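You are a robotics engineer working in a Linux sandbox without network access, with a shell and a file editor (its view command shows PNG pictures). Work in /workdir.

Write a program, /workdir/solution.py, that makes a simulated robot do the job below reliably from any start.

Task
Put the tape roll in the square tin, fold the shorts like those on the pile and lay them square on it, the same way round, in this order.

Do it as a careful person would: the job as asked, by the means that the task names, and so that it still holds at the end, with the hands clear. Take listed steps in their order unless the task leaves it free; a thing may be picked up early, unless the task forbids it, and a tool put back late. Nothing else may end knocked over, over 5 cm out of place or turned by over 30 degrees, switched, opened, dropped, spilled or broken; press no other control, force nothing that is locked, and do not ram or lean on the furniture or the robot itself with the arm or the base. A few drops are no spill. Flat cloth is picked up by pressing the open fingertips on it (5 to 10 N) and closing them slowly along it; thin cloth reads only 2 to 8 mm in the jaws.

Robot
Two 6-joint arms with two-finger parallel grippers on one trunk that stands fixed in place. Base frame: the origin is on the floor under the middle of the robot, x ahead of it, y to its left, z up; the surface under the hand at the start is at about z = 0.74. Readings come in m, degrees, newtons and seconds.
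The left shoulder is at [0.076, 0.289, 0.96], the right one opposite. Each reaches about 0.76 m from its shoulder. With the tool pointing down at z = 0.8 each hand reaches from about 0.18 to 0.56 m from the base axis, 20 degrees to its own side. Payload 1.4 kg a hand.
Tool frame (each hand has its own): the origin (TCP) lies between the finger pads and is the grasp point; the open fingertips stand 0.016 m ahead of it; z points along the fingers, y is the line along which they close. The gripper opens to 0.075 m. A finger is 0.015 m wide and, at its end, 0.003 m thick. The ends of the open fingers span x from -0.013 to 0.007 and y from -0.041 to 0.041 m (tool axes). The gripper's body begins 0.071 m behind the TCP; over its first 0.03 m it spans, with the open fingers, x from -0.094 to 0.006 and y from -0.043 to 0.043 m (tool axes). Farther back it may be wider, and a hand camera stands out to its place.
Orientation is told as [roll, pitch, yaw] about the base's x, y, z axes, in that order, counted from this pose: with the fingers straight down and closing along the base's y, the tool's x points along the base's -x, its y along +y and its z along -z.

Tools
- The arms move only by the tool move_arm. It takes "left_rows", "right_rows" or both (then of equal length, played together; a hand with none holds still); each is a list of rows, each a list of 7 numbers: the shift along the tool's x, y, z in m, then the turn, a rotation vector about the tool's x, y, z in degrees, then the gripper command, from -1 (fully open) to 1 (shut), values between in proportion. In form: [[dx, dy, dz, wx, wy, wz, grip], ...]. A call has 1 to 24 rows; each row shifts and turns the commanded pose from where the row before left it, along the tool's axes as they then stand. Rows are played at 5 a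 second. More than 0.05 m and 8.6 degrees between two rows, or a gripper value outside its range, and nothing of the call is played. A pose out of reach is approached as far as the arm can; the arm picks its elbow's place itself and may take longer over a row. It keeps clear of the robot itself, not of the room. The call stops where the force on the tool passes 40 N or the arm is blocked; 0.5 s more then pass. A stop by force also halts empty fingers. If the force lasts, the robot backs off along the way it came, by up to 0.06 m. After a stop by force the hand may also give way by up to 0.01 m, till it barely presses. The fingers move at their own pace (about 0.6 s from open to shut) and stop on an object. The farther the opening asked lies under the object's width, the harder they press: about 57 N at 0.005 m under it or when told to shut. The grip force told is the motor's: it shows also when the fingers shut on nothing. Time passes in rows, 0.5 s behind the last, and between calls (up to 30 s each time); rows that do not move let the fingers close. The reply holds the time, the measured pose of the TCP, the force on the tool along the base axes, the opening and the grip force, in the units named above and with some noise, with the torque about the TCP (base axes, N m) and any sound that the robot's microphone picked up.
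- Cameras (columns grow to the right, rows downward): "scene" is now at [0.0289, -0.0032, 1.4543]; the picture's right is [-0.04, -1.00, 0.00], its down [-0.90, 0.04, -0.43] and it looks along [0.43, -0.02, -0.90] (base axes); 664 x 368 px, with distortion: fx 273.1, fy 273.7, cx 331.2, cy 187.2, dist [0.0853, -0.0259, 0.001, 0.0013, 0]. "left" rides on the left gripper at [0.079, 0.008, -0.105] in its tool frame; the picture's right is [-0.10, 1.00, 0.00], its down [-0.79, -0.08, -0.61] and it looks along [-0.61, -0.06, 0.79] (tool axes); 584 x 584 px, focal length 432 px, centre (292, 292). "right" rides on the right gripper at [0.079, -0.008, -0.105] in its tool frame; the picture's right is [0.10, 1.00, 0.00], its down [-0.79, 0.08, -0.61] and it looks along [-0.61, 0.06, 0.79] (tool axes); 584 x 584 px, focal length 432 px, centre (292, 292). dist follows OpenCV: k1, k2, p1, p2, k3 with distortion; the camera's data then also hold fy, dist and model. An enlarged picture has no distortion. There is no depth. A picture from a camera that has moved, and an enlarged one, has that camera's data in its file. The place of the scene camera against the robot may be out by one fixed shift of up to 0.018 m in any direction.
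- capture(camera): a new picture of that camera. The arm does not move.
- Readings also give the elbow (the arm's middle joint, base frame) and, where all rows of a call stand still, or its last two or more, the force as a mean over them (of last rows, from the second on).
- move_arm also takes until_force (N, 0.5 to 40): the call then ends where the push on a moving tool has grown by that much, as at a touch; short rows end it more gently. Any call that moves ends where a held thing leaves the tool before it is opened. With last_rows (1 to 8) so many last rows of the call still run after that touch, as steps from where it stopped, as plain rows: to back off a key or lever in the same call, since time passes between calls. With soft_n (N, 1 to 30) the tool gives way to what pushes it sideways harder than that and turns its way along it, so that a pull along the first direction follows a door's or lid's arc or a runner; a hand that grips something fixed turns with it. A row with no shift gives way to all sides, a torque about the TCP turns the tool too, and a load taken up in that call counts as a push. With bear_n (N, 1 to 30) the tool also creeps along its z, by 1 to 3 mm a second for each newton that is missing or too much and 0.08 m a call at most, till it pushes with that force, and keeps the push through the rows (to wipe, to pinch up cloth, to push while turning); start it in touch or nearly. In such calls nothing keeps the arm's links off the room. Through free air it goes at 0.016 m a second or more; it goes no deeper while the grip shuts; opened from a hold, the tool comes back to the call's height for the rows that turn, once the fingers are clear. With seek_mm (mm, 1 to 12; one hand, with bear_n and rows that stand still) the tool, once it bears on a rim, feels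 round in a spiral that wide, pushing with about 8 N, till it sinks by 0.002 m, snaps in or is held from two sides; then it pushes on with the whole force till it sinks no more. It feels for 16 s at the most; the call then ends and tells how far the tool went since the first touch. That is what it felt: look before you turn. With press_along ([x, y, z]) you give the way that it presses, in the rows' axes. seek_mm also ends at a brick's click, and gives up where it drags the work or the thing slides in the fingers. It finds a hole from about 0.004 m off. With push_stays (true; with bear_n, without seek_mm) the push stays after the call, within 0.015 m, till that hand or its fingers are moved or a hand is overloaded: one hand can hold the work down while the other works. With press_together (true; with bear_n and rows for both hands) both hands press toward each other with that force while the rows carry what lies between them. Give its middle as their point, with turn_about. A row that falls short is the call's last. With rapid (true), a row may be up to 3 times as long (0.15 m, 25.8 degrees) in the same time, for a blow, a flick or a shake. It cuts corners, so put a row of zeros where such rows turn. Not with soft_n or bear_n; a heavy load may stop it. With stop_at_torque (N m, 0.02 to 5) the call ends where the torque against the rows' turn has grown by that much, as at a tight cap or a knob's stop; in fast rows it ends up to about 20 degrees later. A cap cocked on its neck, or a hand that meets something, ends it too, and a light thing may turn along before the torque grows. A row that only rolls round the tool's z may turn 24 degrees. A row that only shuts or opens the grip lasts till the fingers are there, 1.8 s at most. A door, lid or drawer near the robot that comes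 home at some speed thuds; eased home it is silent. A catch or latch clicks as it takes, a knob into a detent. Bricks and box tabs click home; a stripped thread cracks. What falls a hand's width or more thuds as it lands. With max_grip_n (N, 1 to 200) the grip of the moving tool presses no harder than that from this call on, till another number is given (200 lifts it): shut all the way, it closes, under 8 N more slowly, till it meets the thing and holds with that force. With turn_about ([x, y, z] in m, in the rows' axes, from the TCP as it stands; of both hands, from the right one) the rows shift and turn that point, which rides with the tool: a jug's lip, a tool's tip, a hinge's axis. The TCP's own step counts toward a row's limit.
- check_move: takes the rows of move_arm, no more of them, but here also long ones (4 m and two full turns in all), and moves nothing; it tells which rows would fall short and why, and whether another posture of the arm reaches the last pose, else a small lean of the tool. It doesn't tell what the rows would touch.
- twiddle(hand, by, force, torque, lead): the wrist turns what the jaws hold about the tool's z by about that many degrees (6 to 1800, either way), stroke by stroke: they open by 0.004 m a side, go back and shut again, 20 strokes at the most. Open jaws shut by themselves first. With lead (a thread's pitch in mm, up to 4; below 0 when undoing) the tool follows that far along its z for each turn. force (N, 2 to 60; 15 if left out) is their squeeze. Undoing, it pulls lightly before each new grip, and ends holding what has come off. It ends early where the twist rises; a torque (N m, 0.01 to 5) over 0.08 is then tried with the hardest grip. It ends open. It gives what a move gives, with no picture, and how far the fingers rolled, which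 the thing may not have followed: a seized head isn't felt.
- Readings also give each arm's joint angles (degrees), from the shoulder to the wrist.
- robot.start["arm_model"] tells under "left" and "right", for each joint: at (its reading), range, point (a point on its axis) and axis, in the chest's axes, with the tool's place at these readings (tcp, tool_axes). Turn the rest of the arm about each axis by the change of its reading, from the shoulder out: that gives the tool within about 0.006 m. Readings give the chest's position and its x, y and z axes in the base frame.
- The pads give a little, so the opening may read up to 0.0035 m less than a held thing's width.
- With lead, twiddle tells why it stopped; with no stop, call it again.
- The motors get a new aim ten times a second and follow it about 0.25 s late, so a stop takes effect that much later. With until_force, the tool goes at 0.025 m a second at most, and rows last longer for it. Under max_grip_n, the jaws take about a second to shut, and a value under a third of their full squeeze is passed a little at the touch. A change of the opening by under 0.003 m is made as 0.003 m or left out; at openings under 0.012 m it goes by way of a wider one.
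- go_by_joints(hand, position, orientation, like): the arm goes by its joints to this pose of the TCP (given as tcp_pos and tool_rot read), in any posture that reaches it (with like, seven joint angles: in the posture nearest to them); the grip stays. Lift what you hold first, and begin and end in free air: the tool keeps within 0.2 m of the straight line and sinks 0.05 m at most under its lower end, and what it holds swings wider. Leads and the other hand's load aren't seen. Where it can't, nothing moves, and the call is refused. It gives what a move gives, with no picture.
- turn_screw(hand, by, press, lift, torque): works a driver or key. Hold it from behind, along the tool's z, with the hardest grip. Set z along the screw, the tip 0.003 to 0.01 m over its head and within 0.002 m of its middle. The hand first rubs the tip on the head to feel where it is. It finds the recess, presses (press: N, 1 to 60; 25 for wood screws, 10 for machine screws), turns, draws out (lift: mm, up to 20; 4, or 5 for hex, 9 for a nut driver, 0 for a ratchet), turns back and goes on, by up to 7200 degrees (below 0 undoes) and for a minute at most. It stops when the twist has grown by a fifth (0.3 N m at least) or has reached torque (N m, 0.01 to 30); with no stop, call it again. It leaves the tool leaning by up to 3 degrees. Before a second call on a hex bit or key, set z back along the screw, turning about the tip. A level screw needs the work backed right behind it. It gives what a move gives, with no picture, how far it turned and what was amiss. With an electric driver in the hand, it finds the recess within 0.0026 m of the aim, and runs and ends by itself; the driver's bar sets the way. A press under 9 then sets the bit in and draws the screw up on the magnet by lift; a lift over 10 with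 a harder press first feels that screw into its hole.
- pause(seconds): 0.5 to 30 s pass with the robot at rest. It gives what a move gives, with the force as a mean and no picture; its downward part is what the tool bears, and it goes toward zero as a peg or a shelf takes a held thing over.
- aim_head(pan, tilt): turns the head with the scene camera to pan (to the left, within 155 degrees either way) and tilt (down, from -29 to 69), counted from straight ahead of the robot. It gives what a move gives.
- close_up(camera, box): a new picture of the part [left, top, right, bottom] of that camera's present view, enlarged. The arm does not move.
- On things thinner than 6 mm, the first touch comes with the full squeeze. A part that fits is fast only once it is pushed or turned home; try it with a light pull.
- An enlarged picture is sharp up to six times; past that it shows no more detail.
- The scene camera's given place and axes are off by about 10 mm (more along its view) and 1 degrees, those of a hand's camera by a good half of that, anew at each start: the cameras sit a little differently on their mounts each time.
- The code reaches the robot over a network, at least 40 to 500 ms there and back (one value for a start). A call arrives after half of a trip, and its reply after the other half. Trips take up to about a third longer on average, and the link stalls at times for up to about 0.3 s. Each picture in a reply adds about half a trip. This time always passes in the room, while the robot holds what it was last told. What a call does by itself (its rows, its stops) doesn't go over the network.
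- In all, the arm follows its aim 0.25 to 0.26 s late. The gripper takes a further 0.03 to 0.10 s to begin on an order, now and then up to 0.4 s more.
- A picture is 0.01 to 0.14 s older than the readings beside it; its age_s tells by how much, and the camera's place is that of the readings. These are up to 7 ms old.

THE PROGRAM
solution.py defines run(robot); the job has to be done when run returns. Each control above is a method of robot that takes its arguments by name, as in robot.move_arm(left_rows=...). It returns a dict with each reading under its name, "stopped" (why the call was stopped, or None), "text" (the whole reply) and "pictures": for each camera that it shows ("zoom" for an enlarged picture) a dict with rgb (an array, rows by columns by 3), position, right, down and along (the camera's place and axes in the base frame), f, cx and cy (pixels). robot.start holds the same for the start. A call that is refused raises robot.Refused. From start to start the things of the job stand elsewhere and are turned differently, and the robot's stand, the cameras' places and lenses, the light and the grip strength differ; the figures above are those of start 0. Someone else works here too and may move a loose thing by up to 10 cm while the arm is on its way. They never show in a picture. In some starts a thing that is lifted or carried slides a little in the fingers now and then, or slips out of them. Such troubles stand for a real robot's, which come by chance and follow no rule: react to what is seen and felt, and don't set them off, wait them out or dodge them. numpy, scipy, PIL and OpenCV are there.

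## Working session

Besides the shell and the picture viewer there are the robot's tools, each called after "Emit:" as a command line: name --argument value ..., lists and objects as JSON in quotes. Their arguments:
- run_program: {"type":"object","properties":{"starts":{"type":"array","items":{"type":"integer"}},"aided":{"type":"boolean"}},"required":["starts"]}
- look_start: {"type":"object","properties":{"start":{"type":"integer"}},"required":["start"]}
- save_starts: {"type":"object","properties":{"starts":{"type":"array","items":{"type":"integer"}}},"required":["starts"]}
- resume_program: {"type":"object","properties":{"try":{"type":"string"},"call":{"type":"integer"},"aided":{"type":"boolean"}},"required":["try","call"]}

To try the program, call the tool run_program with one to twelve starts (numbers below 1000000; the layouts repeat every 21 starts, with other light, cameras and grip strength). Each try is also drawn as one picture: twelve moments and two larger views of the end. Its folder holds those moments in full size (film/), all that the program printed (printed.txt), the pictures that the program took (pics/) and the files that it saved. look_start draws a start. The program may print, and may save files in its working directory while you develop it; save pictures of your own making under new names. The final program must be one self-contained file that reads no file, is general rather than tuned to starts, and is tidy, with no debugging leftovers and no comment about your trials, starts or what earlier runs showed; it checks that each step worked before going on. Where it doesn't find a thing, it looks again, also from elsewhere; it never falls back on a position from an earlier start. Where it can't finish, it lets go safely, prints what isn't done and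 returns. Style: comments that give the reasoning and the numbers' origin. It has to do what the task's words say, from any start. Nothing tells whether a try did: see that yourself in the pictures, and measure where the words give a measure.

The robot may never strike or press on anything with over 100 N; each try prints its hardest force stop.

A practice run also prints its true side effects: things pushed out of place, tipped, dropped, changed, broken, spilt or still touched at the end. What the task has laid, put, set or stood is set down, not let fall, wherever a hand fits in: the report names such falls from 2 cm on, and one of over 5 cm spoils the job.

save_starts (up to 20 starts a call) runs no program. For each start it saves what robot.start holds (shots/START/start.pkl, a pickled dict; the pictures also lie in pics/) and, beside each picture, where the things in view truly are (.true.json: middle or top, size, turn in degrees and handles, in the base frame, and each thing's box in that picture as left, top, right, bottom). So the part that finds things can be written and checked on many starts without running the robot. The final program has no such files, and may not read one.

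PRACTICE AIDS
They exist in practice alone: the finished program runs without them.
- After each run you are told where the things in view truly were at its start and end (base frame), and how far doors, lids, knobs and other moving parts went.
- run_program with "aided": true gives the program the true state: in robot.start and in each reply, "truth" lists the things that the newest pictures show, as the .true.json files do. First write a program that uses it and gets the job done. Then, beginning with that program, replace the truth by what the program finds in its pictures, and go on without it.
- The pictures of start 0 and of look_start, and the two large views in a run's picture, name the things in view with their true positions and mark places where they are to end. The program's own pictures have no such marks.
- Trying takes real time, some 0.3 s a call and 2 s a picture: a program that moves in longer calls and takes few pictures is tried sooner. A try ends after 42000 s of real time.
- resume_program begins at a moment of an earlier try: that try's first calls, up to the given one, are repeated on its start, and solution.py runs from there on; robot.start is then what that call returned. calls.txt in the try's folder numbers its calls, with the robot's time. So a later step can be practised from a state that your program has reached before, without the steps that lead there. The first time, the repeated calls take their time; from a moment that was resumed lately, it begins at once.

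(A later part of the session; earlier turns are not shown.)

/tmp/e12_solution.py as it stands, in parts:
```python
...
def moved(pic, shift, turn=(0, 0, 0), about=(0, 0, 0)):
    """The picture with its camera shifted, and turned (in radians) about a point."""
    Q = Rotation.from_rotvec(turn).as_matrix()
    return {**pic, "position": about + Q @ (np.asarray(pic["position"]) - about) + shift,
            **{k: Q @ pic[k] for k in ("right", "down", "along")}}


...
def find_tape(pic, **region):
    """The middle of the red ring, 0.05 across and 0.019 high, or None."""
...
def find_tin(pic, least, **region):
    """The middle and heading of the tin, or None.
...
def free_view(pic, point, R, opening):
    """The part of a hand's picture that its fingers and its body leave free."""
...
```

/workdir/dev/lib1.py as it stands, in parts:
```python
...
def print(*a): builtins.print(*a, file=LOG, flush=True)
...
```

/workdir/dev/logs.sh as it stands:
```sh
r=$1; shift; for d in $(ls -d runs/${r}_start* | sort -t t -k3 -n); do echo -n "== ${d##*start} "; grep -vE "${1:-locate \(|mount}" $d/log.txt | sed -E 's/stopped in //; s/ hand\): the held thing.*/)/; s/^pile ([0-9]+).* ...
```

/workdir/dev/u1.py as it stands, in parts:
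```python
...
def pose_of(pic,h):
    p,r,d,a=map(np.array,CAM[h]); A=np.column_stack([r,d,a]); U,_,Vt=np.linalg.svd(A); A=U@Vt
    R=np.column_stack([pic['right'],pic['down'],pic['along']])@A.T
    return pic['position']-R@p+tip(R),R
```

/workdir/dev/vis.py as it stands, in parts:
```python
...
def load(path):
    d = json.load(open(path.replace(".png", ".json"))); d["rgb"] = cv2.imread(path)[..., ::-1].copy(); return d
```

Emit:
run_program --starts '[324,366,387,345,335,331,398,412,381,382,379,389]' --aided true

```text
start 324: the program ran to its end; ended at 63 s after 37 calls; force stops 0; side effects: none; picture: runs/095_start324/film.png
truly, at the start (base frame, m): tape roll middle [0.24, -0.218, 0.749], turned -35.0 degrees; tin top [0.25, -0.324, 0.744], turned -4.0 degrees; blue work shorts middle [0.425, 0.165, 0.743], its own corners (two of the hem, then the upper outer ends) [[0.2, 0.491, 0.747], [0.174, -0.143, 0.746], [0.658, -0.043, 0.747], [0.673, 0.349, 0.751]], the middle of its top edge [0.666, 0.155, 0.742], 100% lying open; square tin middle [0.25, -0.324, 0.755], turned -4.0 degrees; folded work shorts middle [0.508, -0.341, 0.764], turned -79.0 degrees; folded work shorts middle [0.504, -0.346, 0.748], turned -81.0 degrees
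truly, at the end (base frame, m): tape roll middle [0.175, -0.225, 0.749], turned -27.0 degrees; tin top [0.25, -0.324, 0.744], turned -4.0 degrees; blue work shorts middle [0.425, 0.165, 0.743], its own corners (two of the hem, then the upper outer ends) [[0.2, 0.491, 0.747], [0.174, -0.143, 0.746], [0.658, -0.043, 0.747], [0.673, 0.349, 0.751]], the middle of its top edge [0.666, 0.155, 0.742], 100% lying open; square tin middle [0.25, -0.324, 0.755], turned -4.0 degrees
Not done: put the tape roll in the tin; fold one leg of the shorts over the other; fold the shorts across and lay them square on the pile. Reason: can't see the tape roll and the tin

start 366: the program ran to its end; ended at 137 s after 93 calls; force stops 0; side effects: none; picture: runs/095_start366/film.png
truly, at the start (base frame, m): tape roll middle [0.24, -0.218, 0.749], turned -35.0 degrees; tin top [0.25, -0.324, 0.744], turned -4.0 degrees; blue work shorts middle [0.425, 0.165, 0.743], its own corners (two of the hem, then the upper outer ends) [[0.2, 0.491, 0.747], [0.174, -0.143, 0.746], [0.658, -0.043, 0.747], [0.673, 0.349, 0.751]], the middle of its top edge [0.666, 0.155, 0.742], 100% lying open; square tin middle [0.25, -0.324, 0.755], turned -4.0 degrees; folded work shorts middle [0.508, -0.341, 0.764], turned -79.0 degrees; folded work shorts middle [0.504, -0.346, 0.748], turned -81.0 degrees
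truly, at the end (base frame, m): tape roll middle [0.257, -0.324, 0.753], turned -79.0 degrees; tin top [0.25, -0.324, 0.744], turned -4.0 degrees; blue work shorts middle [0.484, -0.327, 0.781], its own corners (two of the hem, then the upper outer ends) [[0.567, -0.495, 0.773], [0.605, -0.494, 0.772], [0.64, -0.369, 0.777], [0.637, -0.321, 0.787]], the middle of its top edge [0.6, -0.175, 0.774], 33% lying open; square tin middle [0.25, -0.324, 0.755], turned -4.0 degrees

start 387: the program ran to its end; ended at 212 s after 134 calls; force stops 0; side effects: none; picture: runs/095_start387/film.png
truly, at the start (base frame, m): tape roll middle [0.24, -0.218, 0.749], turned -35.0 degrees; tin top [0.25, -0.324, 0.744], turned -4.0 degrees; blue work shorts middle [0.425, 0.165, 0.743], its own corners (two of the hem, then the upper outer ends) [[0.2, 0.491, 0.747], [0.174, -0.143, 0.746], [0.658, -0.043, 0.747], [0.673, 0.349, 0.751]], the middle of its top edge [0.666, 0.155, 0.742], 100% lying open; square tin middle [0.25, -0.324, 0.755], turned -4.0 degrees; folded work shorts middle [0.508, -0.341, 0.764], turned -79.0 degrees; folded work shorts middle [0.504, -0.346, 0.748], turned -81.0 degrees
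truly, at the end (base frame, m): tape roll middle [0.257, -0.328, 0.753], turned -117.0 degrees; tin top [0.25, -0.324, 0.744], turned -4.0 degrees; blue work shorts middle [0.487, -0.331, 0.78], its own corners (two of the hem, then the upper outer ends) [[0.556, -0.493, 0.77], [0.588, -0.507, 0.768], [0.653, -0.374, 0.776], [0.644, -0.335, 0.788]], the middle of its top edge [0.617, -0.178, 0.775], 33% lying open; square tin middle [0.25, -0.324, 0.755], turned -4.0 degrees

start 345: the program ran to its end; ended at 167 s after 97 calls; force stops 0; side effects: none; picture: runs/095_start345/film.png
truly, at the start (base frame, m): tape roll middle [0.24, -0.218, 0.749], turned -34.0 degrees; tin top [0.25, -0.324, 0.744], turned -3.0 degrees; blue work shorts middle [0.425, 0.165, 0.743], its own corners (two of the hem, then the upper outer ends) [[0.2, 0.491, 0.747], [0.174, -0.143, 0.746], [0.658, -0.043, 0.747], [0.673, 0.35, 0.751]], the middle of its top edge [0.666, 0.155, 0.742], 100% lying open; square tin middle [0.25, -0.324, 0.755], turned -3.0 degrees; folded work shorts middle [0.508, -0.34, 0.764], turned -79.0 degrees; folded work shorts middle [0.504, -0.345, 0.748], turned -81.0 degrees
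truly, at the end (base frame, m): tape roll middle [0.247, -0.319, 0.753], turned -79.0 degrees; tin top [0.25, -0.324, 0.744], turned -3.0 degrees; blue work shorts middle [0.484, -0.33, 0.781], its own corners (two of the hem, then the upper outer ends) [[0.563, -0.509, 0.759], [0.6, -0.491, 0.775], [0.647, -0.337, 0.774], [0.636, -0.344, 0.791]], the middle of its top edge [0.589, -0.157, 0.791], 33% lying open; square tin middle [0.25, -0.324, 0.755], turned -3.0 degrees

start 335: the program ran to its end; ended at 140 s after 88 calls; force stops 0; side effects: none; picture: runs/095_start335/film.png
truly, at the start (base frame, m): tape roll middle [0.303, -0.216, 0.749], turned -4.0 degrees; tin top [0.279, -0.384, 0.744], turned -95.0 degrees; blue work shorts middle [0.449, 0.164, 0.743], its own corners (two of the hem, then the upper outer ends) [[0.238, 0.5, 0.747], [0.185, -0.132, 0.746], [0.673, -0.054, 0.747], [0.705, 0.338, 0.751]], the middle of its top edge [0.69, 0.144, 0.742], 100% lying open; square tin middle [0.279, -0.384, 0.755], turned -95.0 degrees; folded work shorts middle [0.55, -0.309, 0.764], turned -92.0 degrees; folded work shorts middle [0.542, -0.321, 0.748], turned -94.0 degrees
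truly, at the end (base frame, m): tape roll middle [0.282, -0.39, 0.753], turned -70.0 degrees; tin top [0.279, -0.384, 0.744], turned -95.0 degrees; blue work shorts middle [0.529, -0.297, 0.781], its own corners (two of the hem, then the upper outer ends) [[0.57, -0.479, 0.761], [0.612, -0.48, 0.768], [0.687, -0.347, 0.776], [0.673, -0.33, 0.792]], the middle of its top edge [0.666, -0.152, 0.784], 33% lying open; square tin middle [0.279, -0.384, 0.755], turned -95.0 degrees

start 331: the program ran to its end; ended at 141 s after 98 calls; force stops 0; side effects: none; picture: runs/095_start331/film.png
truly, at the start (base frame, m): tape roll middle [0.304, -0.264, 0.749], turned 5.0 degrees; tin top [0.284, -0.401, 0.744], turned -94.0 degrees; blue work shorts middle [0.449, 0.148, 0.743], its own corners (two of the hem, then the upper outer ends) [[0.236, 0.483, 0.747], [0.188, -0.15, 0.746], [0.675, -0.068, 0.747], [0.704, 0.324, 0.751]], the middle of its top edge [0.69, 0.13, 0.742], 100% lying open; square tin middle [0.284, -0.401, 0.755], turned -94.0 degrees; folded work shorts middle [0.541, -0.319, 0.764], turned -93.0 degrees; folded work shorts middle [0.532, -0.333, 0.748], turned -96.0 degrees
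truly, at the end (base frame, m): tape roll middle [0.29, -0.402, 0.753], turned 12.0 degrees; tin top [0.284, -0.401, 0.744], turned -94.0 degrees; blue work shorts middle [0.522, -0.301, 0.782], its own corners (two of the hem, then the upper outer ends) [[0.579, -0.469, 0.773], [0.591, -0.489, 0.791], [0.672, -0.361, 0.776], [0.647, -0.359, 0.79]], the middle of its top edge [0.664, -0.173, 0.792], 31% lying open; square tin middle [0.284, -0.401, 0.755], turned -94.0 degrees

start 398: the program ran to its end; ended at 156 s after 92 calls; force stops 0; side effects: none; picture: runs/095_start398/film.png
truly, at the start (base frame, m): tape roll middle [0.303, -0.216, 0.749], turned -4.0 degrees; tin top [0.279, -0.384, 0.744], turned -95.0 degrees; blue work shorts middle [0.449, 0.164, 0.743], its own corners (two of the hem, then the upper outer ends) [[0.238, 0.5, 0.747], [0.185, -0.132, 0.746], [0.673, -0.054, 0.747], [0.705, 0.338, 0.751]], the middle of its top edge [0.69, 0.144, 0.742], 100% lying open; square tin middle [0.279, -0.384, 0.755], turned -95.0 degrees; folded work shorts middle [0.55, -0.309, 0.764], turned -92.0 degrees; folded work shorts middle [0.542, -0.321, 0.748], turned -94.0 degrees
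truly, at the end (base frame, m): tape roll middle [0.28, -0.388, 0.753], turned -72.0 degrees; tin top [0.279, -0.384, 0.744], turned -95.0 degrees; blue work shorts middle [0.529, -0.299, 0.781], its own corners (two of the hem, then the upper outer ends) [[0.574, -0.459, 0.774], [0.61, -0.478, 0.778], [0.692, -0.353, 0.775], [0.675, -0.336, 0.79]], the middle of its top edge [0.673, -0.156, 0.78], 33% lying open; square tin middle [0.279, -0.384, 0.755], turned -95.0 degrees

start 412: the program ran to its end; ended at 166 s after 100 calls; force stops 0; side effects: none; picture: runs/095_start412/film.png
truly, at the start (base frame, m): tape roll middle [0.353, -0.149, 0.749], turned -175.0 degrees; tin top [0.353, -0.365, 0.744], turned -85.0 degrees; blue work shorts middle [0.431, 0.203, 0.743], its own corners (two of the hem, then the upper outer ends) [[0.169, 0.501, 0.747], [0.219, -0.132, 0.746], [0.688, 0.025, 0.747], [0.656, 0.416, 0.751]], the middle of its top edge [0.672, 0.222, 0.742], 100% lying open; square tin middle [0.353, -0.365, 0.755], turned -85.0 degrees; folded work shorts middle [0.61, -0.281, 0.764], turned -69.0 degrees; folded work shorts middle [0.605, -0.285, 0.748], turned -72.0 degrees
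truly, at the end (base frame, m): tape roll middle [0.354, -0.368, 0.753], turned 147.0 degrees; tin top [0.355, -0.366, 0.744], turned -86.0 degrees; blue work shorts middle [0.585, -0.265, 0.781], its own corners (two of the hem, then the upper outer ends) [[0.715, -0.392, 0.778], [0.74, -0.36, 0.773], [0.746, -0.278, 0.776], [0.727, -0.289, 0.794]], the middle of its top edge [0.679, -0.107, 0.795], 30% lying open; square tin middle [0.355, -0.366, 0.755], turned -86.0 degrees

start 381: the program ran to its end; ended at 133 s after 91 calls; force stops 0; side effects: none; picture: runs/095_start381/film.png
truly, at the start (base frame, m): tape roll middle [0.3, -0.24, 0.749], turned 80.0 degrees; tin top [0.298, -0.38, 0.744], turned -93.0 degrees; blue work shorts middle [0.451, 0.173, 0.743], its own corners (two of the hem, then the upper outer ends) [[0.231, 0.503, 0.747], [0.197, -0.131, 0.746], [0.682, -0.038, 0.747], [0.703, 0.354, 0.751]], the middle of its top edge [0.693, 0.16, 0.742], 100% lying open; square tin middle [0.298, -0.38, 0.755], turned -93.0 degrees; folded work shorts middle [0.597, -0.317, 0.764], turned -87.0 degrees; folded work shorts middle [0.592, -0.326, 0.748], turned -89.0 degrees
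truly, at the end (base frame, m): tape roll middle [0.301, -0.38, 0.753], turned 21.0 degrees; tin top [0.298, -0.38, 0.744], turned -93.0 degrees; blue work shorts middle [0.579, -0.297, 0.781], its own corners (two of the hem, then the upper outer ends) [[0.662, -0.441, 0.773], [0.69, -0.448, 0.784], [0.732, -0.349, 0.775], [0.712, -0.357, 0.788]], the middle of its top edge [0.716, -0.169, 0.795], 31% lying open; square tin middle [0.298, -0.38, 0.755], turned -93.0 degrees

start 382: the program ran to its end; ended at 133 s after 92 calls; force stops 0; side effects: none; picture: runs/095_start382/film.png
truly, at the start (base frame, m): tape roll middle [0.391, -0.119, 0.749], turned 75.0 degrees; tin top [0.367, -0.285, 0.744], turned -93.0 degrees; blue work shorts middle [0.524, 0.266, 0.743], its own corners (two of the hem, then the upper outer ends) [[0.306, 0.597, 0.747], [0.267, -0.036, 0.746], [0.753, 0.053, 0.747], [0.777, 0.446, 0.751]], the middle of its top edge [0.766, 0.251, 0.742], 100% lying open; square tin middle [0.367, -0.285, 0.755], turned -93.0 degrees; folded work shorts middle [0.665, -0.221, 0.764], turned -102.0 degrees; folded work shorts middle [0.658, -0.224, 0.748], turned -104.0 degrees
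truly, at the end (base frame, m): tape roll middle [0.368, -0.283, 0.753], turned -5.0 degrees; tin top [0.367, -0.285, 0.744], turned -93.0 degrees; blue work shorts middle [0.653, -0.194, 0.781], its own corners (two of the hem, then the upper outer ends) [[0.685, -0.37, 0.773], [0.689, -0.391, 0.786], [0.794, -0.284, 0.777], [0.773, -0.272, 0.791]], the middle of its top edge [0.824, -0.091, 0.786], 32% lying open

start 379: the program ran to its end; ended at 134 s after 89 calls; force stops 0; side effects: none; picture: runs/095_start379/film.png
truly, at the start (base frame, m): tape roll middle [0.308, -0.116, 0.749], turned 5.0 degrees; tin top [0.36, -0.309, 0.744], turned -92.0 degrees; blue work shorts middle [0.507, 0.245, 0.743], its own corners (two of the hem, then the upper outer ends) [[0.283, 0.572, 0.747], [0.255, -0.061, 0.746], [0.74, 0.036, 0.747], [0.756, 0.429, 0.751]], the middle of its top edge [0.749, 0.234, 0.742], 100% lying open; square tin middle [0.36, -0.309, 0.755], turned -92.0 degrees; folded work shorts middle [0.621, -0.23, 0.764], turned -90.0 degrees; folded work shorts middle [0.614, -0.242, 0.748], turned -93.0 degrees
truly, at the end (base frame, m): tape roll middle [0.36, -0.313, 0.753], turned -4.0 degrees; tin top [0.36, -0.309, 0.744], turned -92.0 degrees; blue work shorts middle [0.599, -0.214, 0.781], its own corners (two of the hem, then the upper outer ends) [[0.666, -0.385, 0.773], [0.686, -0.384, 0.779], [0.756, -0.275, 0.776], [0.735, -0.275, 0.79]], the middle of its top edge [0.749, -0.09, 0.794], 31% lying open; square tin middle [0.36, -0.309, 0.755], turned -92.0 degrees

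start 389: the program ran to its end; ended at 164 s after 93 calls; force stops 0; side effects: none; picture: runs/095_start389/film.png
truly, at the start (base frame, m): tape roll middle [0.395, -0.055, 0.749], turned 36.0 degrees; tin top [0.382, -0.251, 0.744], turned -89.0 degrees; blue work shorts middle [0.493, 0.312, 0.743], its own corners (two of the hem, then the upper outer ends) [[0.248, 0.623, 0.747], [0.262, -0.011, 0.746], [0.739, 0.119, 0.747], [0.73, 0.511, 0.751]], the middle of its top edge [0.735, 0.317, 0.742], 100% lying open; square tin middle [0.382, -0.251, 0.755], turned -89.0 degrees; folded work shorts middle [0.623, -0.182, 0.764], turned -78.0 degrees; folded work shorts middle [0.62, -0.189, 0.748], turned -81.0 degrees
truly, at the end (base frame, m): tape roll middle [0.382, -0.255, 0.753], turned 31.0 degrees; tin top [0.382, -0.251, 0.744], turned -89.0 degrees; blue work shorts middle [0.601, -0.163, 0.782], its own corners (two of the hem, then the upper outer ends) [[0.697, -0.31, 0.774], [0.721, -0.3, 0.784], [0.768, -0.2, 0.777], [0.741, -0.208, 0.792]], the middle of its top edge [0.729, -0.025, 0.797], 31% lying open
```

```bash
cd /workdir; bash dev/logs.sh 095 "locate|mount|sight|pinch|at l|at r| re |notch|^up|rapid|corners"; cat runs/095_start324/calls.txt | cut -c1-150; ls runs/095_start324/pics | grep png | tr '\n' ' '
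```

```text
== 324 L9| PLAY failed 24.6 None [(right hand out of reach, approached as far as the arm can, "row 2 (row 2: the arm would meet the robots body; short by 0.014 m and 0.0 degrees)")]| pick False (225,-220,795) 0.075| withdraw 32| withdraw 62 cant see the tape roll and the tin|
== 331 L16| pick True (230,-247,744) 0.049| place (289,-402,748) 0.049 33.9| withdraw 40
folded HL(0.6,-32.6,1.3) HR(0.2,-31.8,0.2) WR(48.0,-19.7,0.4) WL(47.1,-18.3,1.2) N(47.3,-0.7,2.2) top 0.773 0.51 w (750,750)| lifted (77,62)
landed (119,-50) (71,55)| waist 2
mid HL(21.3,-29.0,1.0) HR(23.5,-31.3,1.4) WR(30.0,-18.2,0.4) WL(28.7,-18.2,4.2) N(29.2,-0.1,5.4) top 0.822 0.29 w (71,53)
end HL(17.9,-30.0,3.3) HR(19.2,-31.9,5.1) WR(26.6,-18.7,3.6) WL(24.1,-18.6,5.0) N(24.7,0.0,5.2) top 0.802 0.31 w (750,750)|
== 335 L3| pick True (300,-216,745) 0.0484| place (282,-386,750) 0.0482 35.8| withdraw 41| stop 65.5 row 14 (left)| stop 67.5 row 3 (left)
folded HL(1.2,-30.5,2.2) HR(0.1,-31.9,0.2) WR(48.1,-19.8,0.5) WL(47.9,-17.2,1.2) N(47.7,-0.0,0.9) top 0.768 0.51 w (748,750)| lifted (46,42)
landed (132,-37) (44,42)| waist 18
mid HL(13.9,-29.8,2.9) HR(18.2,-28.9,1.3) WR(25.6,-16.5,0.6) WL(25.4,-14.8,3.6) N(25.2,2.9,3.2) top 0.829 0.31 w (44,42)
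end HL(9.6,-31.0,2.1) HR(13.7,-31.4,2.8) WR(21.9,-18.5,3.6) WL(20.6,-16.7,5.2) N(20.9,1.1,4.4) top 0.806 0.33 w (748,750)|
== 345 L9| pick True (240,-210,744) 0.049| place (252,-324,747) 0.049 36.9| withdraw 43
folded HL(2.0,-33.2,1.6) HR(0.2,-31.8,0.2) WR(48.0,-19.5,0.5) WL(48.0,-17.6,1.1) N(47.4,0.0,1.4) top 0.769 0.51 w (745,749)| lifted (72,80)
landed (165,-60) (65,65)| waist 2
mid HL(20.0,-32.1,2.4) HR(23.4,-30.5,1.4) WR(30.9,-16.7,0.3) WL(30.5,-17.2,2.9) N(30.1,1.9,4.3) top 0.828 0.31 w (61,65)
end HL(15.5,-32.7,1.9) HR(19.5,-31.6,3.5) WR(27.1,-17.4,3.4) WL(25.9,-17.9,5.1) N(24.9,1.4,5.1) top 0.803 0.33 w (749,749)|
== 366 L9| pick True (241,-209,744) 0.0492| place (260,-324,748) 0.0492 33.5| withdraw 39
folded HL(2.0,-30.3,1.9) HR(0.1,-31.8,0.2) WR(48.0,-19.7,0.5) WL(48.6,-15.5,1.4) N(47.8,0.2,0.3) top 0.766 0.53 w (749,749)| lifted (67,48)
landed (155,-61) (65,46)| waist -4
mid HL(20.5,-30.9,1.8) HR(23.7,-31.5,0.6) WR(29.8,-20.6,0.9) WL(31.0,-15.9,1.7) N(30.5,-1.0,1.6) top 0.823 0.31 w (62,46)
end HL(16.2,-31.4,3.3) HR(20.0,-32.0,3.2) WR(25.8,-20.4,3.7) WL(26.4,-15.6,4.7) N(25.6,-0.6,3.4) top 0.797 0.33 w (749,746)|
== 379 L1| pick True (310,-104,743) 0.0478| place (364,-308,746) 0.0478 34.3| withdraw 40
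folded HL(0.8,-31.0,2.3) HR(0.2,-31.9,0.2) WR(48.1,-19.7,0.4) WL(47.3,-18.1,1.3) N(47.6,-0.3,1.8) top 0.772 0.51 w (749,749)| lifted (73,81)
landed (146,-52) (70,60)| waist 4
mid HL(21.3,-29.5,2.1) HR(23.6,-29.4,2.3) WR(30.0,-18.6,0.9) WL(28.8,-18.5,4.0) N(30.1,-0.7,5.0) top 0.828 0.3 w (70,60)
end HL(17.4,-30.7,3.3) HR(19.4,-30.6,3.9) WR(26.5,-19.7,3.6) WL(24.4,-19.7,5.0) N(25.9,-1.2,5.4) top 0.808 0.31 w (746,746)|
== 381 L3| pick True (300,-236,741) 0.0486| place (299,-384,747) 0.048 33.7| withdraw 39| stop 58.9 row 18 (left)
folded HL(0.6,-32.9,1.5) HR(0.2,-31.8,0.2) WR(48.0,-19.5,0.4) WL(46.9,-19.0,1.2) N(47.2,-0.9,2.4) top 0.771 0.5 w (746,749)| lifted (70,42)
landed (141,-41) (58,42)| waist 1
mid HL(22.5,-26.9,1.7) HR(25.3,-27.9,1.6) WR(30.0,-18.2,1.0) WL(28.8,-18.8,4.0) N(30.0,-0.7,5.1) top 0.83 0.29 w (58,42)
end HL(18.9,-27.7,3.3) HR(21.7,-28.6,4.4) WR(26.4,-18.9,3.5) WL(24.4,-19.6,4.8) N(25.8,-0.8,5.5) top 0.8 0.31 w (749,749)|
== 382 L4| pick True (303,-112,746) 0.0479| place (367,-284,750) 0.0479 36.4| withdraw 42
folded HL(1.0,-30.0,2.2) HR(0.2,-31.8,0.2) WR(48.0,-19.6,0.5) WL(46.6,-16.5,1.3) N(47.5,-0.2,1.9) top 0.779 0.52 w (748,748)| lifted (72,59)
landed (140,-42) (52,55)| waist -2
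mid HL(21.8,-29.4,1.8) HR(22.9,-31.9,2.7) WR(30.6,-19.2,0.7) WL(29.2,-18.6,3.9) N(30.4,-0.3,3.7) top 0.825 0.3 w (52,55)
end HL(18.2,-29.7,3.3) HR(19.0,-31.7,4.6) WR(27.2,-19.1,3.7) WL(24.9,-18.3,5.1) N(26.3,0.4,4.6) top 0.804 0.32 w (750,746)|
== 387 L9| pick True (240,-209,742) 0.0493| stop 28.7 row 4 (right)| PLAY failed 28.7 row 4 (right)| place (236,-212,788) 0.0192 28.7| withdraw 35| pick True (257,-211,744) 0.048| place (261,-327,748) 0.048 55.7| withdraw 62| stop 96.8 row 3 (left)| withdraw 108 the left leg slipped out of the fingers| PLAY failed 150.3 None [(left hand out of reach, approached as far as the arm can, "row 9 (row 9: the arm would meet the robots body; short by 0.004 m and 6.0 degrees)")]
folded HL(2.0,-30.2,0.9) HR(0.1,-31.7,0.3) WR(48.0,-19.7,0.5) WL(48.6,-15.5,1.4) N(47.9,0.2,0.2) top 0.766 0.54 w (750,600)| lifted (80,60)
landed (161,-64) (60,57)| waist -7
mid HL(19.8,-30.6,2.3) HR(22.4,-32.4,0.8) WR(31.2,-21.0,0.4) WL(31.7,-17.0,1.6) N(31.6,-1.2,1.1) top 0.822 0.31 w (60,57)
end HL(15.2,-31.0,3.0) HR(18.0,-33.0,2.8) WR(27.0,-21.2,3.6) WL(26.8,-17.2,4.8) N(27.2,-1.2,3.5) top 0.801 0.33 w (745,750)|
== 389 L11| pick True (399,-55,745) 0.048| place (384,-253,749) 0.048 41.9| withdraw 49
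folded HL(0.0,-29.9,1.7) HR(0.2,-31.8,0.2) WR(47.9,-19.4,0.6) WL(46.9,-18.1,1.6) N(47.5,-0.1,1.5) top 0.77 0.52 w (750,750)| lifted (57,65)
landed (130,-57) (55,60)| waist -5
mid HL(21.6,-29.2,2.0) HR(24.5,-29.2,2.6) WR(30.8,-20.5,0.6) WL(28.9,-20.5,3.8) N(31.8,-3.0,3.7) top 0.823 0.29 w (55,60)
end HL(17.8,-29.0,3.4) HR(20.3,-28.5,4.4) WR(27.0,-19.7,3.7) WL(24.2,-20.0,5.2) N(26.9,-1.8,5.7) top 0.802 0.31 w (750,747)|
== 398 L3| pick True (301,-217,743) 0.0486| place (280,-383,748) 0.0486 40.7| withdraw 46
folded HL(1.9,-30.9,2.2) HR(0.1,-31.9,0.2) WR(48.1,-19.8,0.5) WL(47.8,-17.1,1.4) N(47.6,0.1,1.0) top 0.77 0.51 w (749,746)| lifted (83,38)
landed (164,-46) (83,35)| waist 12
mid HL(14.5,-28.0,3.0) HR(18.1,-29.6,3.0) WR(26.6,-17.2,0.4) WL(25.8,-15.4,2.7) N(26.0,2.2,2.8) top 0.822 0.31 w (83,35)
end HL(10.1,-29.1,3.4) HR(13.6,-31.1,3.8) WR(22.4,-19.1,3.5) WL(20.8,-17.3,5.0) N(21.5,0.7,4.0) top 0.803 0.33 w (749,749)|
== 412 L13| pick True (364,-112,747) 0.0502| place (376,-369,750) 0.05 38.2| withdraw 44
folded HL(-0.5,-30.3,1.7) HR(0.2,-31.8,0.2) WR(47.9,-19.5,0.5) WL(46.6,-19.1,1.6) N(47.5,-0.7,2.1) top 0.771 0.51 w (747,751)| lifted (83,47)
landed (136,-58) (70,45)| waist -2
mid HL(21.9,-29.5,3.1) HR(25.1,-27.3,1.3) WR(29.6,-20.0,1.7) WL(28.1,-20.2,5.0) N(30.9,-2.1,4.6) top 0.82 0.29 w (70,43)
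end HL(19.2,-29.0,3.8) HR(22.7,-26.8,3.3) WR(26.1,-19.4,3.6) WL(24.0,-19.7,5.4) N(25.9,-1.0,5.5) top 0.801 0.3 w (751,751)|
1 1.2 s pause
2 4.8 s move_arm
3 6.1 s aim_head
4 6.4 s capture
5 10.5 s move_arm
6 12.0 s move_arm
7 12.2 s capture
8 12.7 s capture
9 16.6 s move_arm
10 17.0 s capture
11 21.6 s move_arm
12 23.0 s move_arm
13 23.2 s capture
14 24.6 s move_arm
15 25.8 s move_arm
16 26.8 s move_arm
17 27.9 s move_arm
18 31.5 s move_arm
19 31.8 s capture
20 34.3 s aim_head
21 34.6 s capture
22 37.2 s aim_head
23 37.4 s capture
24 40.2 s aim_head
25 40.4 s capture
26 43.4 s aim_head
27 43.6 s capture
28 48.0 s move_arm
29 49.2 s move_arm
30 49.4 s capture
31 53.3 s move_arm
32 54.5 s move_arm
33 54.8 s capture
34 57.1 s move_arm
35 58.1 s move_arm
36 59.1 s move_arm
37 62.5 s move_arm
000_left.png 000_right.png 000_scene.png 005_scene.png 009_left.png 010_right.png 012_scene.png 016_right.png 023_scene.png 025_scene.png 027_scene.png 029_scene.png 031_scene.png 035_right.png 039_right.png 
```

View /workdir/runs/095_start324/film.png

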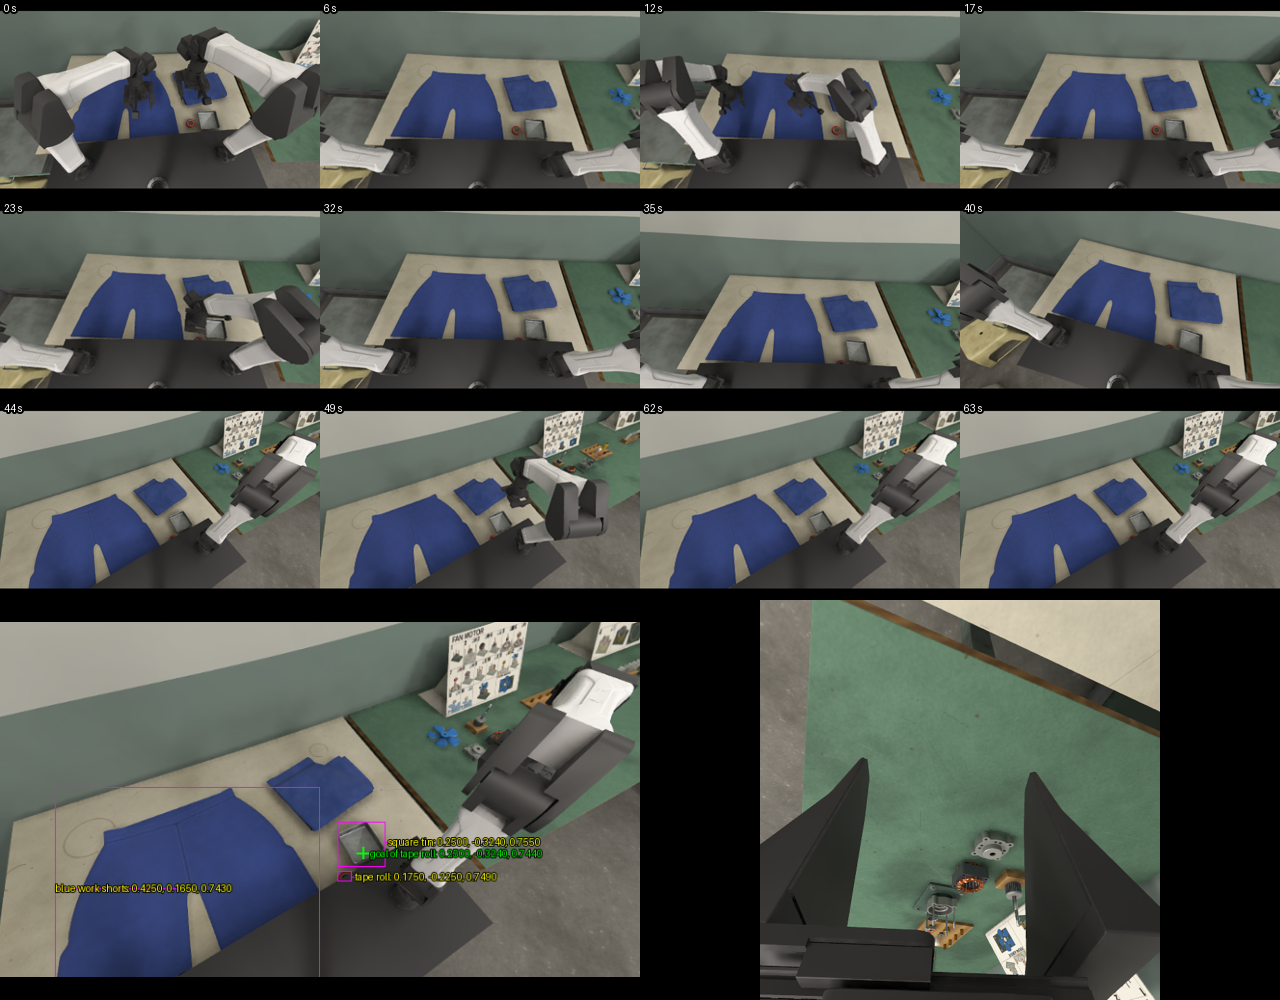

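```bash
cd /workdir; cat dev/u1.py; cat > /tmp/a.py <<'E'
exec(open('/workdir/dev/u1.py').read())
ims=[]
for n in ('016','035','039'):
    pic=load(f'runs/095_start324/pics/{n}_right.png'); p,R=pose_of(pic,'right')
    pic=moved(pic,np.zeros(3)); pic['free']=free_view(pic,p,R,0.075)
    print(n,p.round(3),find_tape(pic),find_tin(pic,0.42,high=(0.9,0.4)),find_tin(pic,0.13,high=(0.9,0.4)))
    ims.append(pic['rgb'])
cv2.imwrite('m0.png',cv2.resize(np.hstack(ims),None,fx=0.75,fy=0.75,interpolation=cv2.INTER_AREA)[...,::-1])
E
python /tmp/a.py; cat src/a_geometry.py src/b_arms.py
```

```text
import sys; sys.path.insert(0,'/workdir/dev')
import glob
exec(''.join(open(f).read() for f in sorted(glob.glob('/workdir/src/[a-z]_*.py'))))
from vis import load
import json
CAM={'left':([0.079,0.008,-0.105],[-0.10,1,0],[-0.79,-0.08,-0.61],[-0.61,-0.06,0.79]),'right':([0.079,-0.008,-0.105],[0.10,1,0],[-0.79,0.08,-0.61],[-0.61,0.06,0.79])}
def pose_of(pic,h):
    p,r,d,a=map(np.array,CAM[h]); A=np.column_stack([r,d,a]); U,_,Vt=np.linalg.svd(A); A=U@Vt
    R=np.column_stack([pic['right'],pic['down'],pic['along']])@A.T
    return pic['position']-R@p+tip(R),R
016 [ 0.249 -0.219  0.798] [ 0.17846214 -0.22138866  0.        ] None (array([ 0.278, -0.22 ,  0.   ]), 5)
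035 [ 0.249 -0.42   0.923] [ 0.19348344 -0.24168543  0.        ] (array([ 0.262, -0.34 ,  0.   ]), 0) (array([ 0.262, -0.34 ,  0.   ]), 0)
039 [ 0.25  -0.12   0.923] [ 0.1698654  -0.21852762  0.        ] None (array([ 0.238, -0.32 ,  0.   ]), 5)
"""Put the tape roll in the tin, fold the shorts and lay them on the pile.

The shorts on the pile are folded twice: one leg over the other, then the legs
under the seat, so that the waistband shows on top at the far side. The left
hand makes the first fold in one stroke. For the second, both hands pinch up
the fold line and lift it, so that seat and legs hang side by side. They swing
them out to land flat across the pile's far edge, and draw them back into place.

The scene camera gives the layout. It and the arms' readings are each out by
centimetres, so before every contact the hand's own camera tells where the
fingertips really are against the thing to be touched.

Lengths are in m, angles in degrees, places in the base frame. A pose is
(point, R): the middle of the fingertips' lower edge and the tool's axes.
"""
import re
from contextlib import suppress
from itertools import chain, pairwise, product

import cv2
import numpy as np
from scipy.ndimage import map_coordinates
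from scipy.optimize import least_squares
from scipy.spatial import cKDTree
from scipy.spatial.transform import Rotation

TABLE = 0.74  # the height of its top
OPEN = 0.075  # the jaws' full opening
Z = np.array([0.0, 0.0, 1.0])
DOWN = np.diag([-1.0, 1.0, -1.0])  # the tool's axes at roll, pitch and yaw 0
SIDE = {"left": 1.0, "right": -1.0}


class Failed(Exception):
    """A step could not be done; the text says why."""


def first(choices, what):
    """The first of the ways to reach something."""
    for choice in choices:
        return choice
    raise Failed(f"{what} is out of reach")


# ------------------------------------------------------------------ geometry

def norm(v):
    return np.linalg.norm(v, axis=-1)


def at(point, z):
    return np.array([point[0], point[1], z], float)


def axes(heading):
    """The level unit vectors along a heading and to the left of it."""
    c, s = np.cos(np.radians(heading)), np.sin(np.radians(heading))
    return np.array([c, s, 0.0]), np.array([-s, c, 0.0])


def heading_of(v):
    return np.degrees(np.arctan2(v[1], v[0]))


def rot(axis, degrees):
    return Rotation.from_rotvec(np.asarray(axis) / norm(axis) * degrees, degrees=True).as_matrix()


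def turn_between(A, B):
    """The rotation vector from axes A to axes B, in A's axes."""
    return Rotation.from_matrix(A.T @ B).as_rotvec(degrees=True)


def slerp(A, B, t):
    return A @ Rotation.from_rotvec(t * turn_between(A, B), degrees=True).as_matrix()


def tool(heading, lean=0.0, roll=0.0):
    """Fingers down, their tips leaning toward a heading, rolled about themselves."""
    return rot(Z, heading) @ rot([0, 1, 0], -lean) @ rot(Z, roll) @ DOWN


def tip(R):
    """From the TCP to the lowest part of the fingers' ends (x -0.013 to 0.007, z 0.016)."""
    return R @ [np.clip(-0.003 - 0.1 * R[2, 0], -0.013, 0.007), 0, 0.016]


# ---------------------------------------------------------------- kinematics

# Link lengths and joint ranges, read off robot.start["arm_model"].
SHOULDER, UPPER_ARM, FOREARM, WRIST, HAND, HAND_OFFSET = 0.02, 0.264, 0.2522, 0.074, 0.1663, 0.044
ELBOW_STRAIGHT = 13.76
LOWEST = np.array([-150, -85, 0, -84, -84, -115])
HIGHEST = np.array([150, 116, 172, 84, 84, 115])
# Shoulder to wrist is 0.516 with a straight elbow. Plans keep some of that in hand.
EASY, FAR, FULL = 0.495, 0.503, 0.511
STIFFNESS = np.array([80, 80, 80, 20, 20, 20])  # N m/rad: the joints' give under a press


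def base(hand):
    return np.array([0.06, 0.3 * SIDE[hand], 0.96])


def bearing(hand, point):
    return heading_of(point - base(hand))


def joints(hand, point, R):
    """The joint angles for a pose, and the stretch from shoulder to wrist that it takes."""
    wrist = point - tip(R) - HAND * R[:, 2] - HAND_OFFSET * R[:, 0] - base(hand)
    out, across = axes(heading_of(wrist))
    sideways = R[:, 2] @ across
    link = R[:, 2] - sideways * across
    link /= norm(link)
    r, h = (wrist - WRIST * link) @ out - SHOULDER, (wrist - WRIST * link)[2]
    stretch, a, b = np.hypot(r, h), UPPER_ARM, FOREARM
    rise = np.arctan2(h, r) + np.arccos(np.clip((a * a + stretch ** 2 - b * b) / (2 * a * stretch), -1, 1))
    bend = np.arccos(np.clip((stretch ** 2 - a * a - b * b) / (2 * a * b), -1, 1))
    q2, q3 = 90 - np.degrees(rise), ELBOW_STRAIGHT + np.degrees(bend)
    q4 = np.degrees(np.arctan2(-link[2], link @ out)) + 90 - q2 - q3
    x = np.cross(across, link)
    q6 = np.degrees(np.arctan2(np.cross(x, R[:, 0]) @ R[:, 2], x @ R[:, 0]))
    return np.array([heading_of(wrist), q2, q3, q4, np.degrees(np.arcsin(sideways)), q6]), stretch


def pose_at(hand, q):
    out, across = axes(q[0])
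    upper, fore, link = (rot(across, -rise) @ out for rise in
                         (90 - q[1], 90 + ELBOW_STRAIGHT - q[1] - q[2], 90 - q[1] - q[2] - q[3]))
    z = np.cos(np.radians(q[4])) * link + np.sin(np.radians(q[4])) * across
    x = rot(z, q[5]) @ np.cross(across, link)
    R = np.column_stack([x, np.cross(z, x), z])
    wrist = base(hand) + SHOULDER * out + UPPER_ARM * upper + FOREARM * fore + WRIST * link
    return wrist + HAND * z + HAND_OFFSET * x + tip(R), R


def reaches(hand, point, R, limit=EASY):
    q, stretch = joints(hand, point, R)
    return stretch <= limit and np.all(q > LOWEST) and np.all(q < HIGHEST)


def leaned(hand, points, R):
    """R with the fingertips leaning outward just enough to reach all the points."""
    across = axes(bearing(hand, points[0]))[1]
    leans = (rot(across, -lean) @ R for lean in range(0, 80, 2))
    return first((Q for Q in leans if all(reaches(hand, p, Q) for p in points)), f"the place {np.round(points[0], 2)}")


def yawed(hand, point, R):
    """The pose of a hand that leans in from its own side, turned ahead just enough to reach the point."""
    turned = (rot(Z, SIDE[hand] * yaw) @ R for yaw in range(30))
    return point, min(turned, key=lambda Q: max(FAR, joints(hand, point, Q)[1]))


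def stretched(hand, point, R, limit=EASY):
    """R turned as little as needed toward the arm's own line, or None if nothing reaches."""
    if reaches(hand, point, R, limit):
        return R
    away = point - base(hand)
    straight = tool(bearing(hand, point) - 10 * SIDE[hand],
                    90 + np.degrees(np.arctan2(away[2], norm(away[:2]))), -90 * SIDE[hand])
    turned = (slerp(R, straight, t) for t in np.linspace(0.025, 1, 40))
    return next((Q for Q in turned if reaches(hand, point, Q, limit)), None)


def pitched(hand, point, R, axis, most):
    """R with the fingertips swung forward: less so close to the robot, and more in line with the arm far out."""
    limits = 0.492, 0.497, 0.502, 0.506  # the elbow straightens only as far as it must
    near = (rot(axis, -pitch) @ R for pitch in np.arange(most, 20, -2))
    far = (stretched(hand, point, rot(axis, -most) @ R, limit) for limit in limits)
    ways = chain((Q for Q in near if reaches(hand, point, Q, limits[0])), (Q for Q in far if Q is not None))
    return first(ways, "the pile")


def pressing(hand, point, R, force):
    """The command that makes the soft arm rest at a pose and press straight down there.

    Aiming straight below the table would also skid and tilt the fingers, since
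    the wrist gives four times as easily as the shoulder.
    """
    q = joints(hand, point, R)[0]
    lever = np.array([pose_at(hand, q + d)[0][2] - pose_at(hand, q - d)[0][2] for d in np.eye(6) / 2])
    return pose_at(hand, q - np.degrees(force * np.degrees(lever) / STIFFNESS))


# -------------------------------------------------------------------- motion

class Arms:
    """Plays paths given in the base frame. A waypoint is (point, R, opening)."""

    def __init__(self, robot):
        self.robot = robot
        self.reply = robot.pause(seconds=0.5)
        self.aim = {h: (*self.pose(h), OPEN if self.width(h) > 0.06 else 0.0) for h in SIDE}

    def pose(self, hand):
        R = Rotation.from_euler("xyz", self.reply[hand + "_tool_rot"], degrees=True).as_matrix() @ DOWN
        return self.reply[hand + "_tcp_pos"] + tip(R), R

    def width(self, hand):
        return self.reply[hand + "_width"]

    def rows(self, paths, speed):
        """Cuts the paths into steps within move_arm's 0.05 m and 8.6 degrees: [(index, {hand: (row, waypoint)})]."""
        steps, last = [], dict(self.aim)
        for index, goals in enumerate(zip(*paths.values())):
            legs = {h: (last[h], goal) for h, goal in zip(paths, goals)}
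            count = 1 + int(max(max(norm(q - tip(Q) - p + tip(R)) / 0.0495, norm(turn_between(R, Q)) / 8.5)
                                for (p, R, _), (q, Q, _) in legs.values()) / speed)
            for t in np.arange(1, count + 1) / count:
                step = {}
                for h, ((p, R, _), (q, Q, opening)) in legs.items():
                    way, before, S = q - tip(Q) - p + tip(R), last[h][1], slerp(R, Q, t)
                    last[h] = (p - tip(R) + t * way + tip(S), S, opening)
                    row = [*before.T @ way / count, *turn_between(before, S), np.clip(1 - 2 * opening / OPEN, -1, 1)]
                    step[h] = ([round(float(x), 6) for x in row], last[h])
                steps.append((index, step))
        return steps

    def play(self, paths, cloth=False, **options):
        """Plays the hands' paths together and tells whether they ran to their end.

        Cloth that settles in the jaws is reported as having left them, so with
        cloth such a stop is played through; the caller checks the opening. So is
        a row that falls short by no more than the soft arms miss their aim anyway.
        """
        def eased(hand, point, R, opening):
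            """A waypoint just out of reach would end the call, so it is turned, or drawn in, till it is within."""
            for short in np.arange(0, 0.08, 0.005):
                nearer = point - short * axes(bearing(hand, point))[0]
                Q = stretched(hand, nearer, R, FULL)
                if Q is not None:
                    return nearer, Q, opening
            return point, R, opening

        paths = {h: [eased(h, *w) for w in path] for h, path in paths.items()}
        for _ in range(12):
            steps = self.rows(paths, 3 if options.get("rapid") else 1)
            batch = steps[:24]
            self.reply = self.robot.move_arm(**{h + "_rows": [s[h][0] for _, s in batch] for h in paths}, **options)
            stopped = self.reply["stopped"]
            stop = stopped or " ".join(line for line in self.reply["text"].splitlines() if "out of reach" in line)
            row = re.search(r"row (\d+)", stop)
            played = min(int(row.group(1)) if row else 1, len(batch)) if stop else len(batch)
            index, step = batch[played - 1]
            self.aim.update({h: step[h][1] for h in paths})
            if stop:
                # After a stop the rows count from where the arms are, also those of an arm that stood still.
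                for h in SIDE if stopped else paths:
                    self.aim[h] = *self.pose(h), self.aim[h][2]
            if stopped:
                if not (cloth and "left the tool" in stop):
                    return False
            elif np.any(np.float64(re.findall(r"short by ([\d.]+) m and ([\d.]+)", stop) or 0) > (0.012, 5)):
                return False
            elif played == len(steps):
                return True
            else:
                index = steps[played][0]
            paths = {h: path[index:] for h, path in paths.items()}
        return False

    def go(self, goals, step=0.04, **options):
        """Straight lines to a waypoint for each hand, in rows of the given length."""
        count = 1 + int(max(norm(goal[0] - self.aim[h][0]) for h, goal in goals.items()) / step)
        return self.play({h: [(self.aim[h][0] + t * (p - self.aim[h][0]), slerp(self.aim[h][1], R, t), opening)
                              for t in np.arange(1, count + 1) / count]
                          for h, (p, R, opening) in goals.items()}, **options)

    def shift(self, hands, by, **options):
        return self.go({h: (self.aim[h][0] + by, *self.aim[h][1:]) for h in hands}, **options)

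    def grip(self, hands, *openings, **options):
        return self.play({h: [(*self.aim[h][:2], w) for w in openings] for h in hands}, **options)

    def travel(self, goals):
        """A quick way through free air. Even steps of the joints keep within their ranges."""
        ends = {h: (joints(h, *self.aim[h][:2])[0], joints(h, *goal[:2])[0]) for h, goal in goals.items()}
        pace = [9, 11, 15, 18, 18, 22]  # degrees a row: the more a joint carries, the slower it goes
        count = 1 + int(max(np.max(abs(b - a) / pace) for a, b in ends.values()))
        paths = {h: [] for h in goals}
        for h, (a, b) in ends.items():
            start, end = self.aim[h][0], goals[h][0]
            for t in np.arange(1, count) / count:
                q = a + t * (b - a)
                arch = min(0.06, 0.3 * norm((end - start)[:2])) * np.sin(np.pi * t)
                while pose_at(h, q)[0][2] < min(start[2] + t * (end[2] - start[2]) + arch, 0.92) and q[1] > LOWEST[1]:
                    q[1] -= 1
                paths[h].append((*pose_at(h, q), goals[h][2]))
            paths[h].append(goals[h])
        return self.play(paths, rapid=True)

    def park(self):
        """Swings the open hands up and outward, out of the scene camera's view of the table."""
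        goals = {h: (at(base(h) + 0.3 * axes(75 * SIDE[h])[0], 0.99), tool(75 * SIDE[h], 10), OPEN) for h in SIDE}
        goals = {h: goal for h, goal in goals.items() if norm(goal[0] - self.aim[h][0]) > 0.02}
        if goals and not self.travel(goals):
            for h in goals:
                self.shift([h], 0.05 * Z)
                self.travel({h: goals[h]})
```

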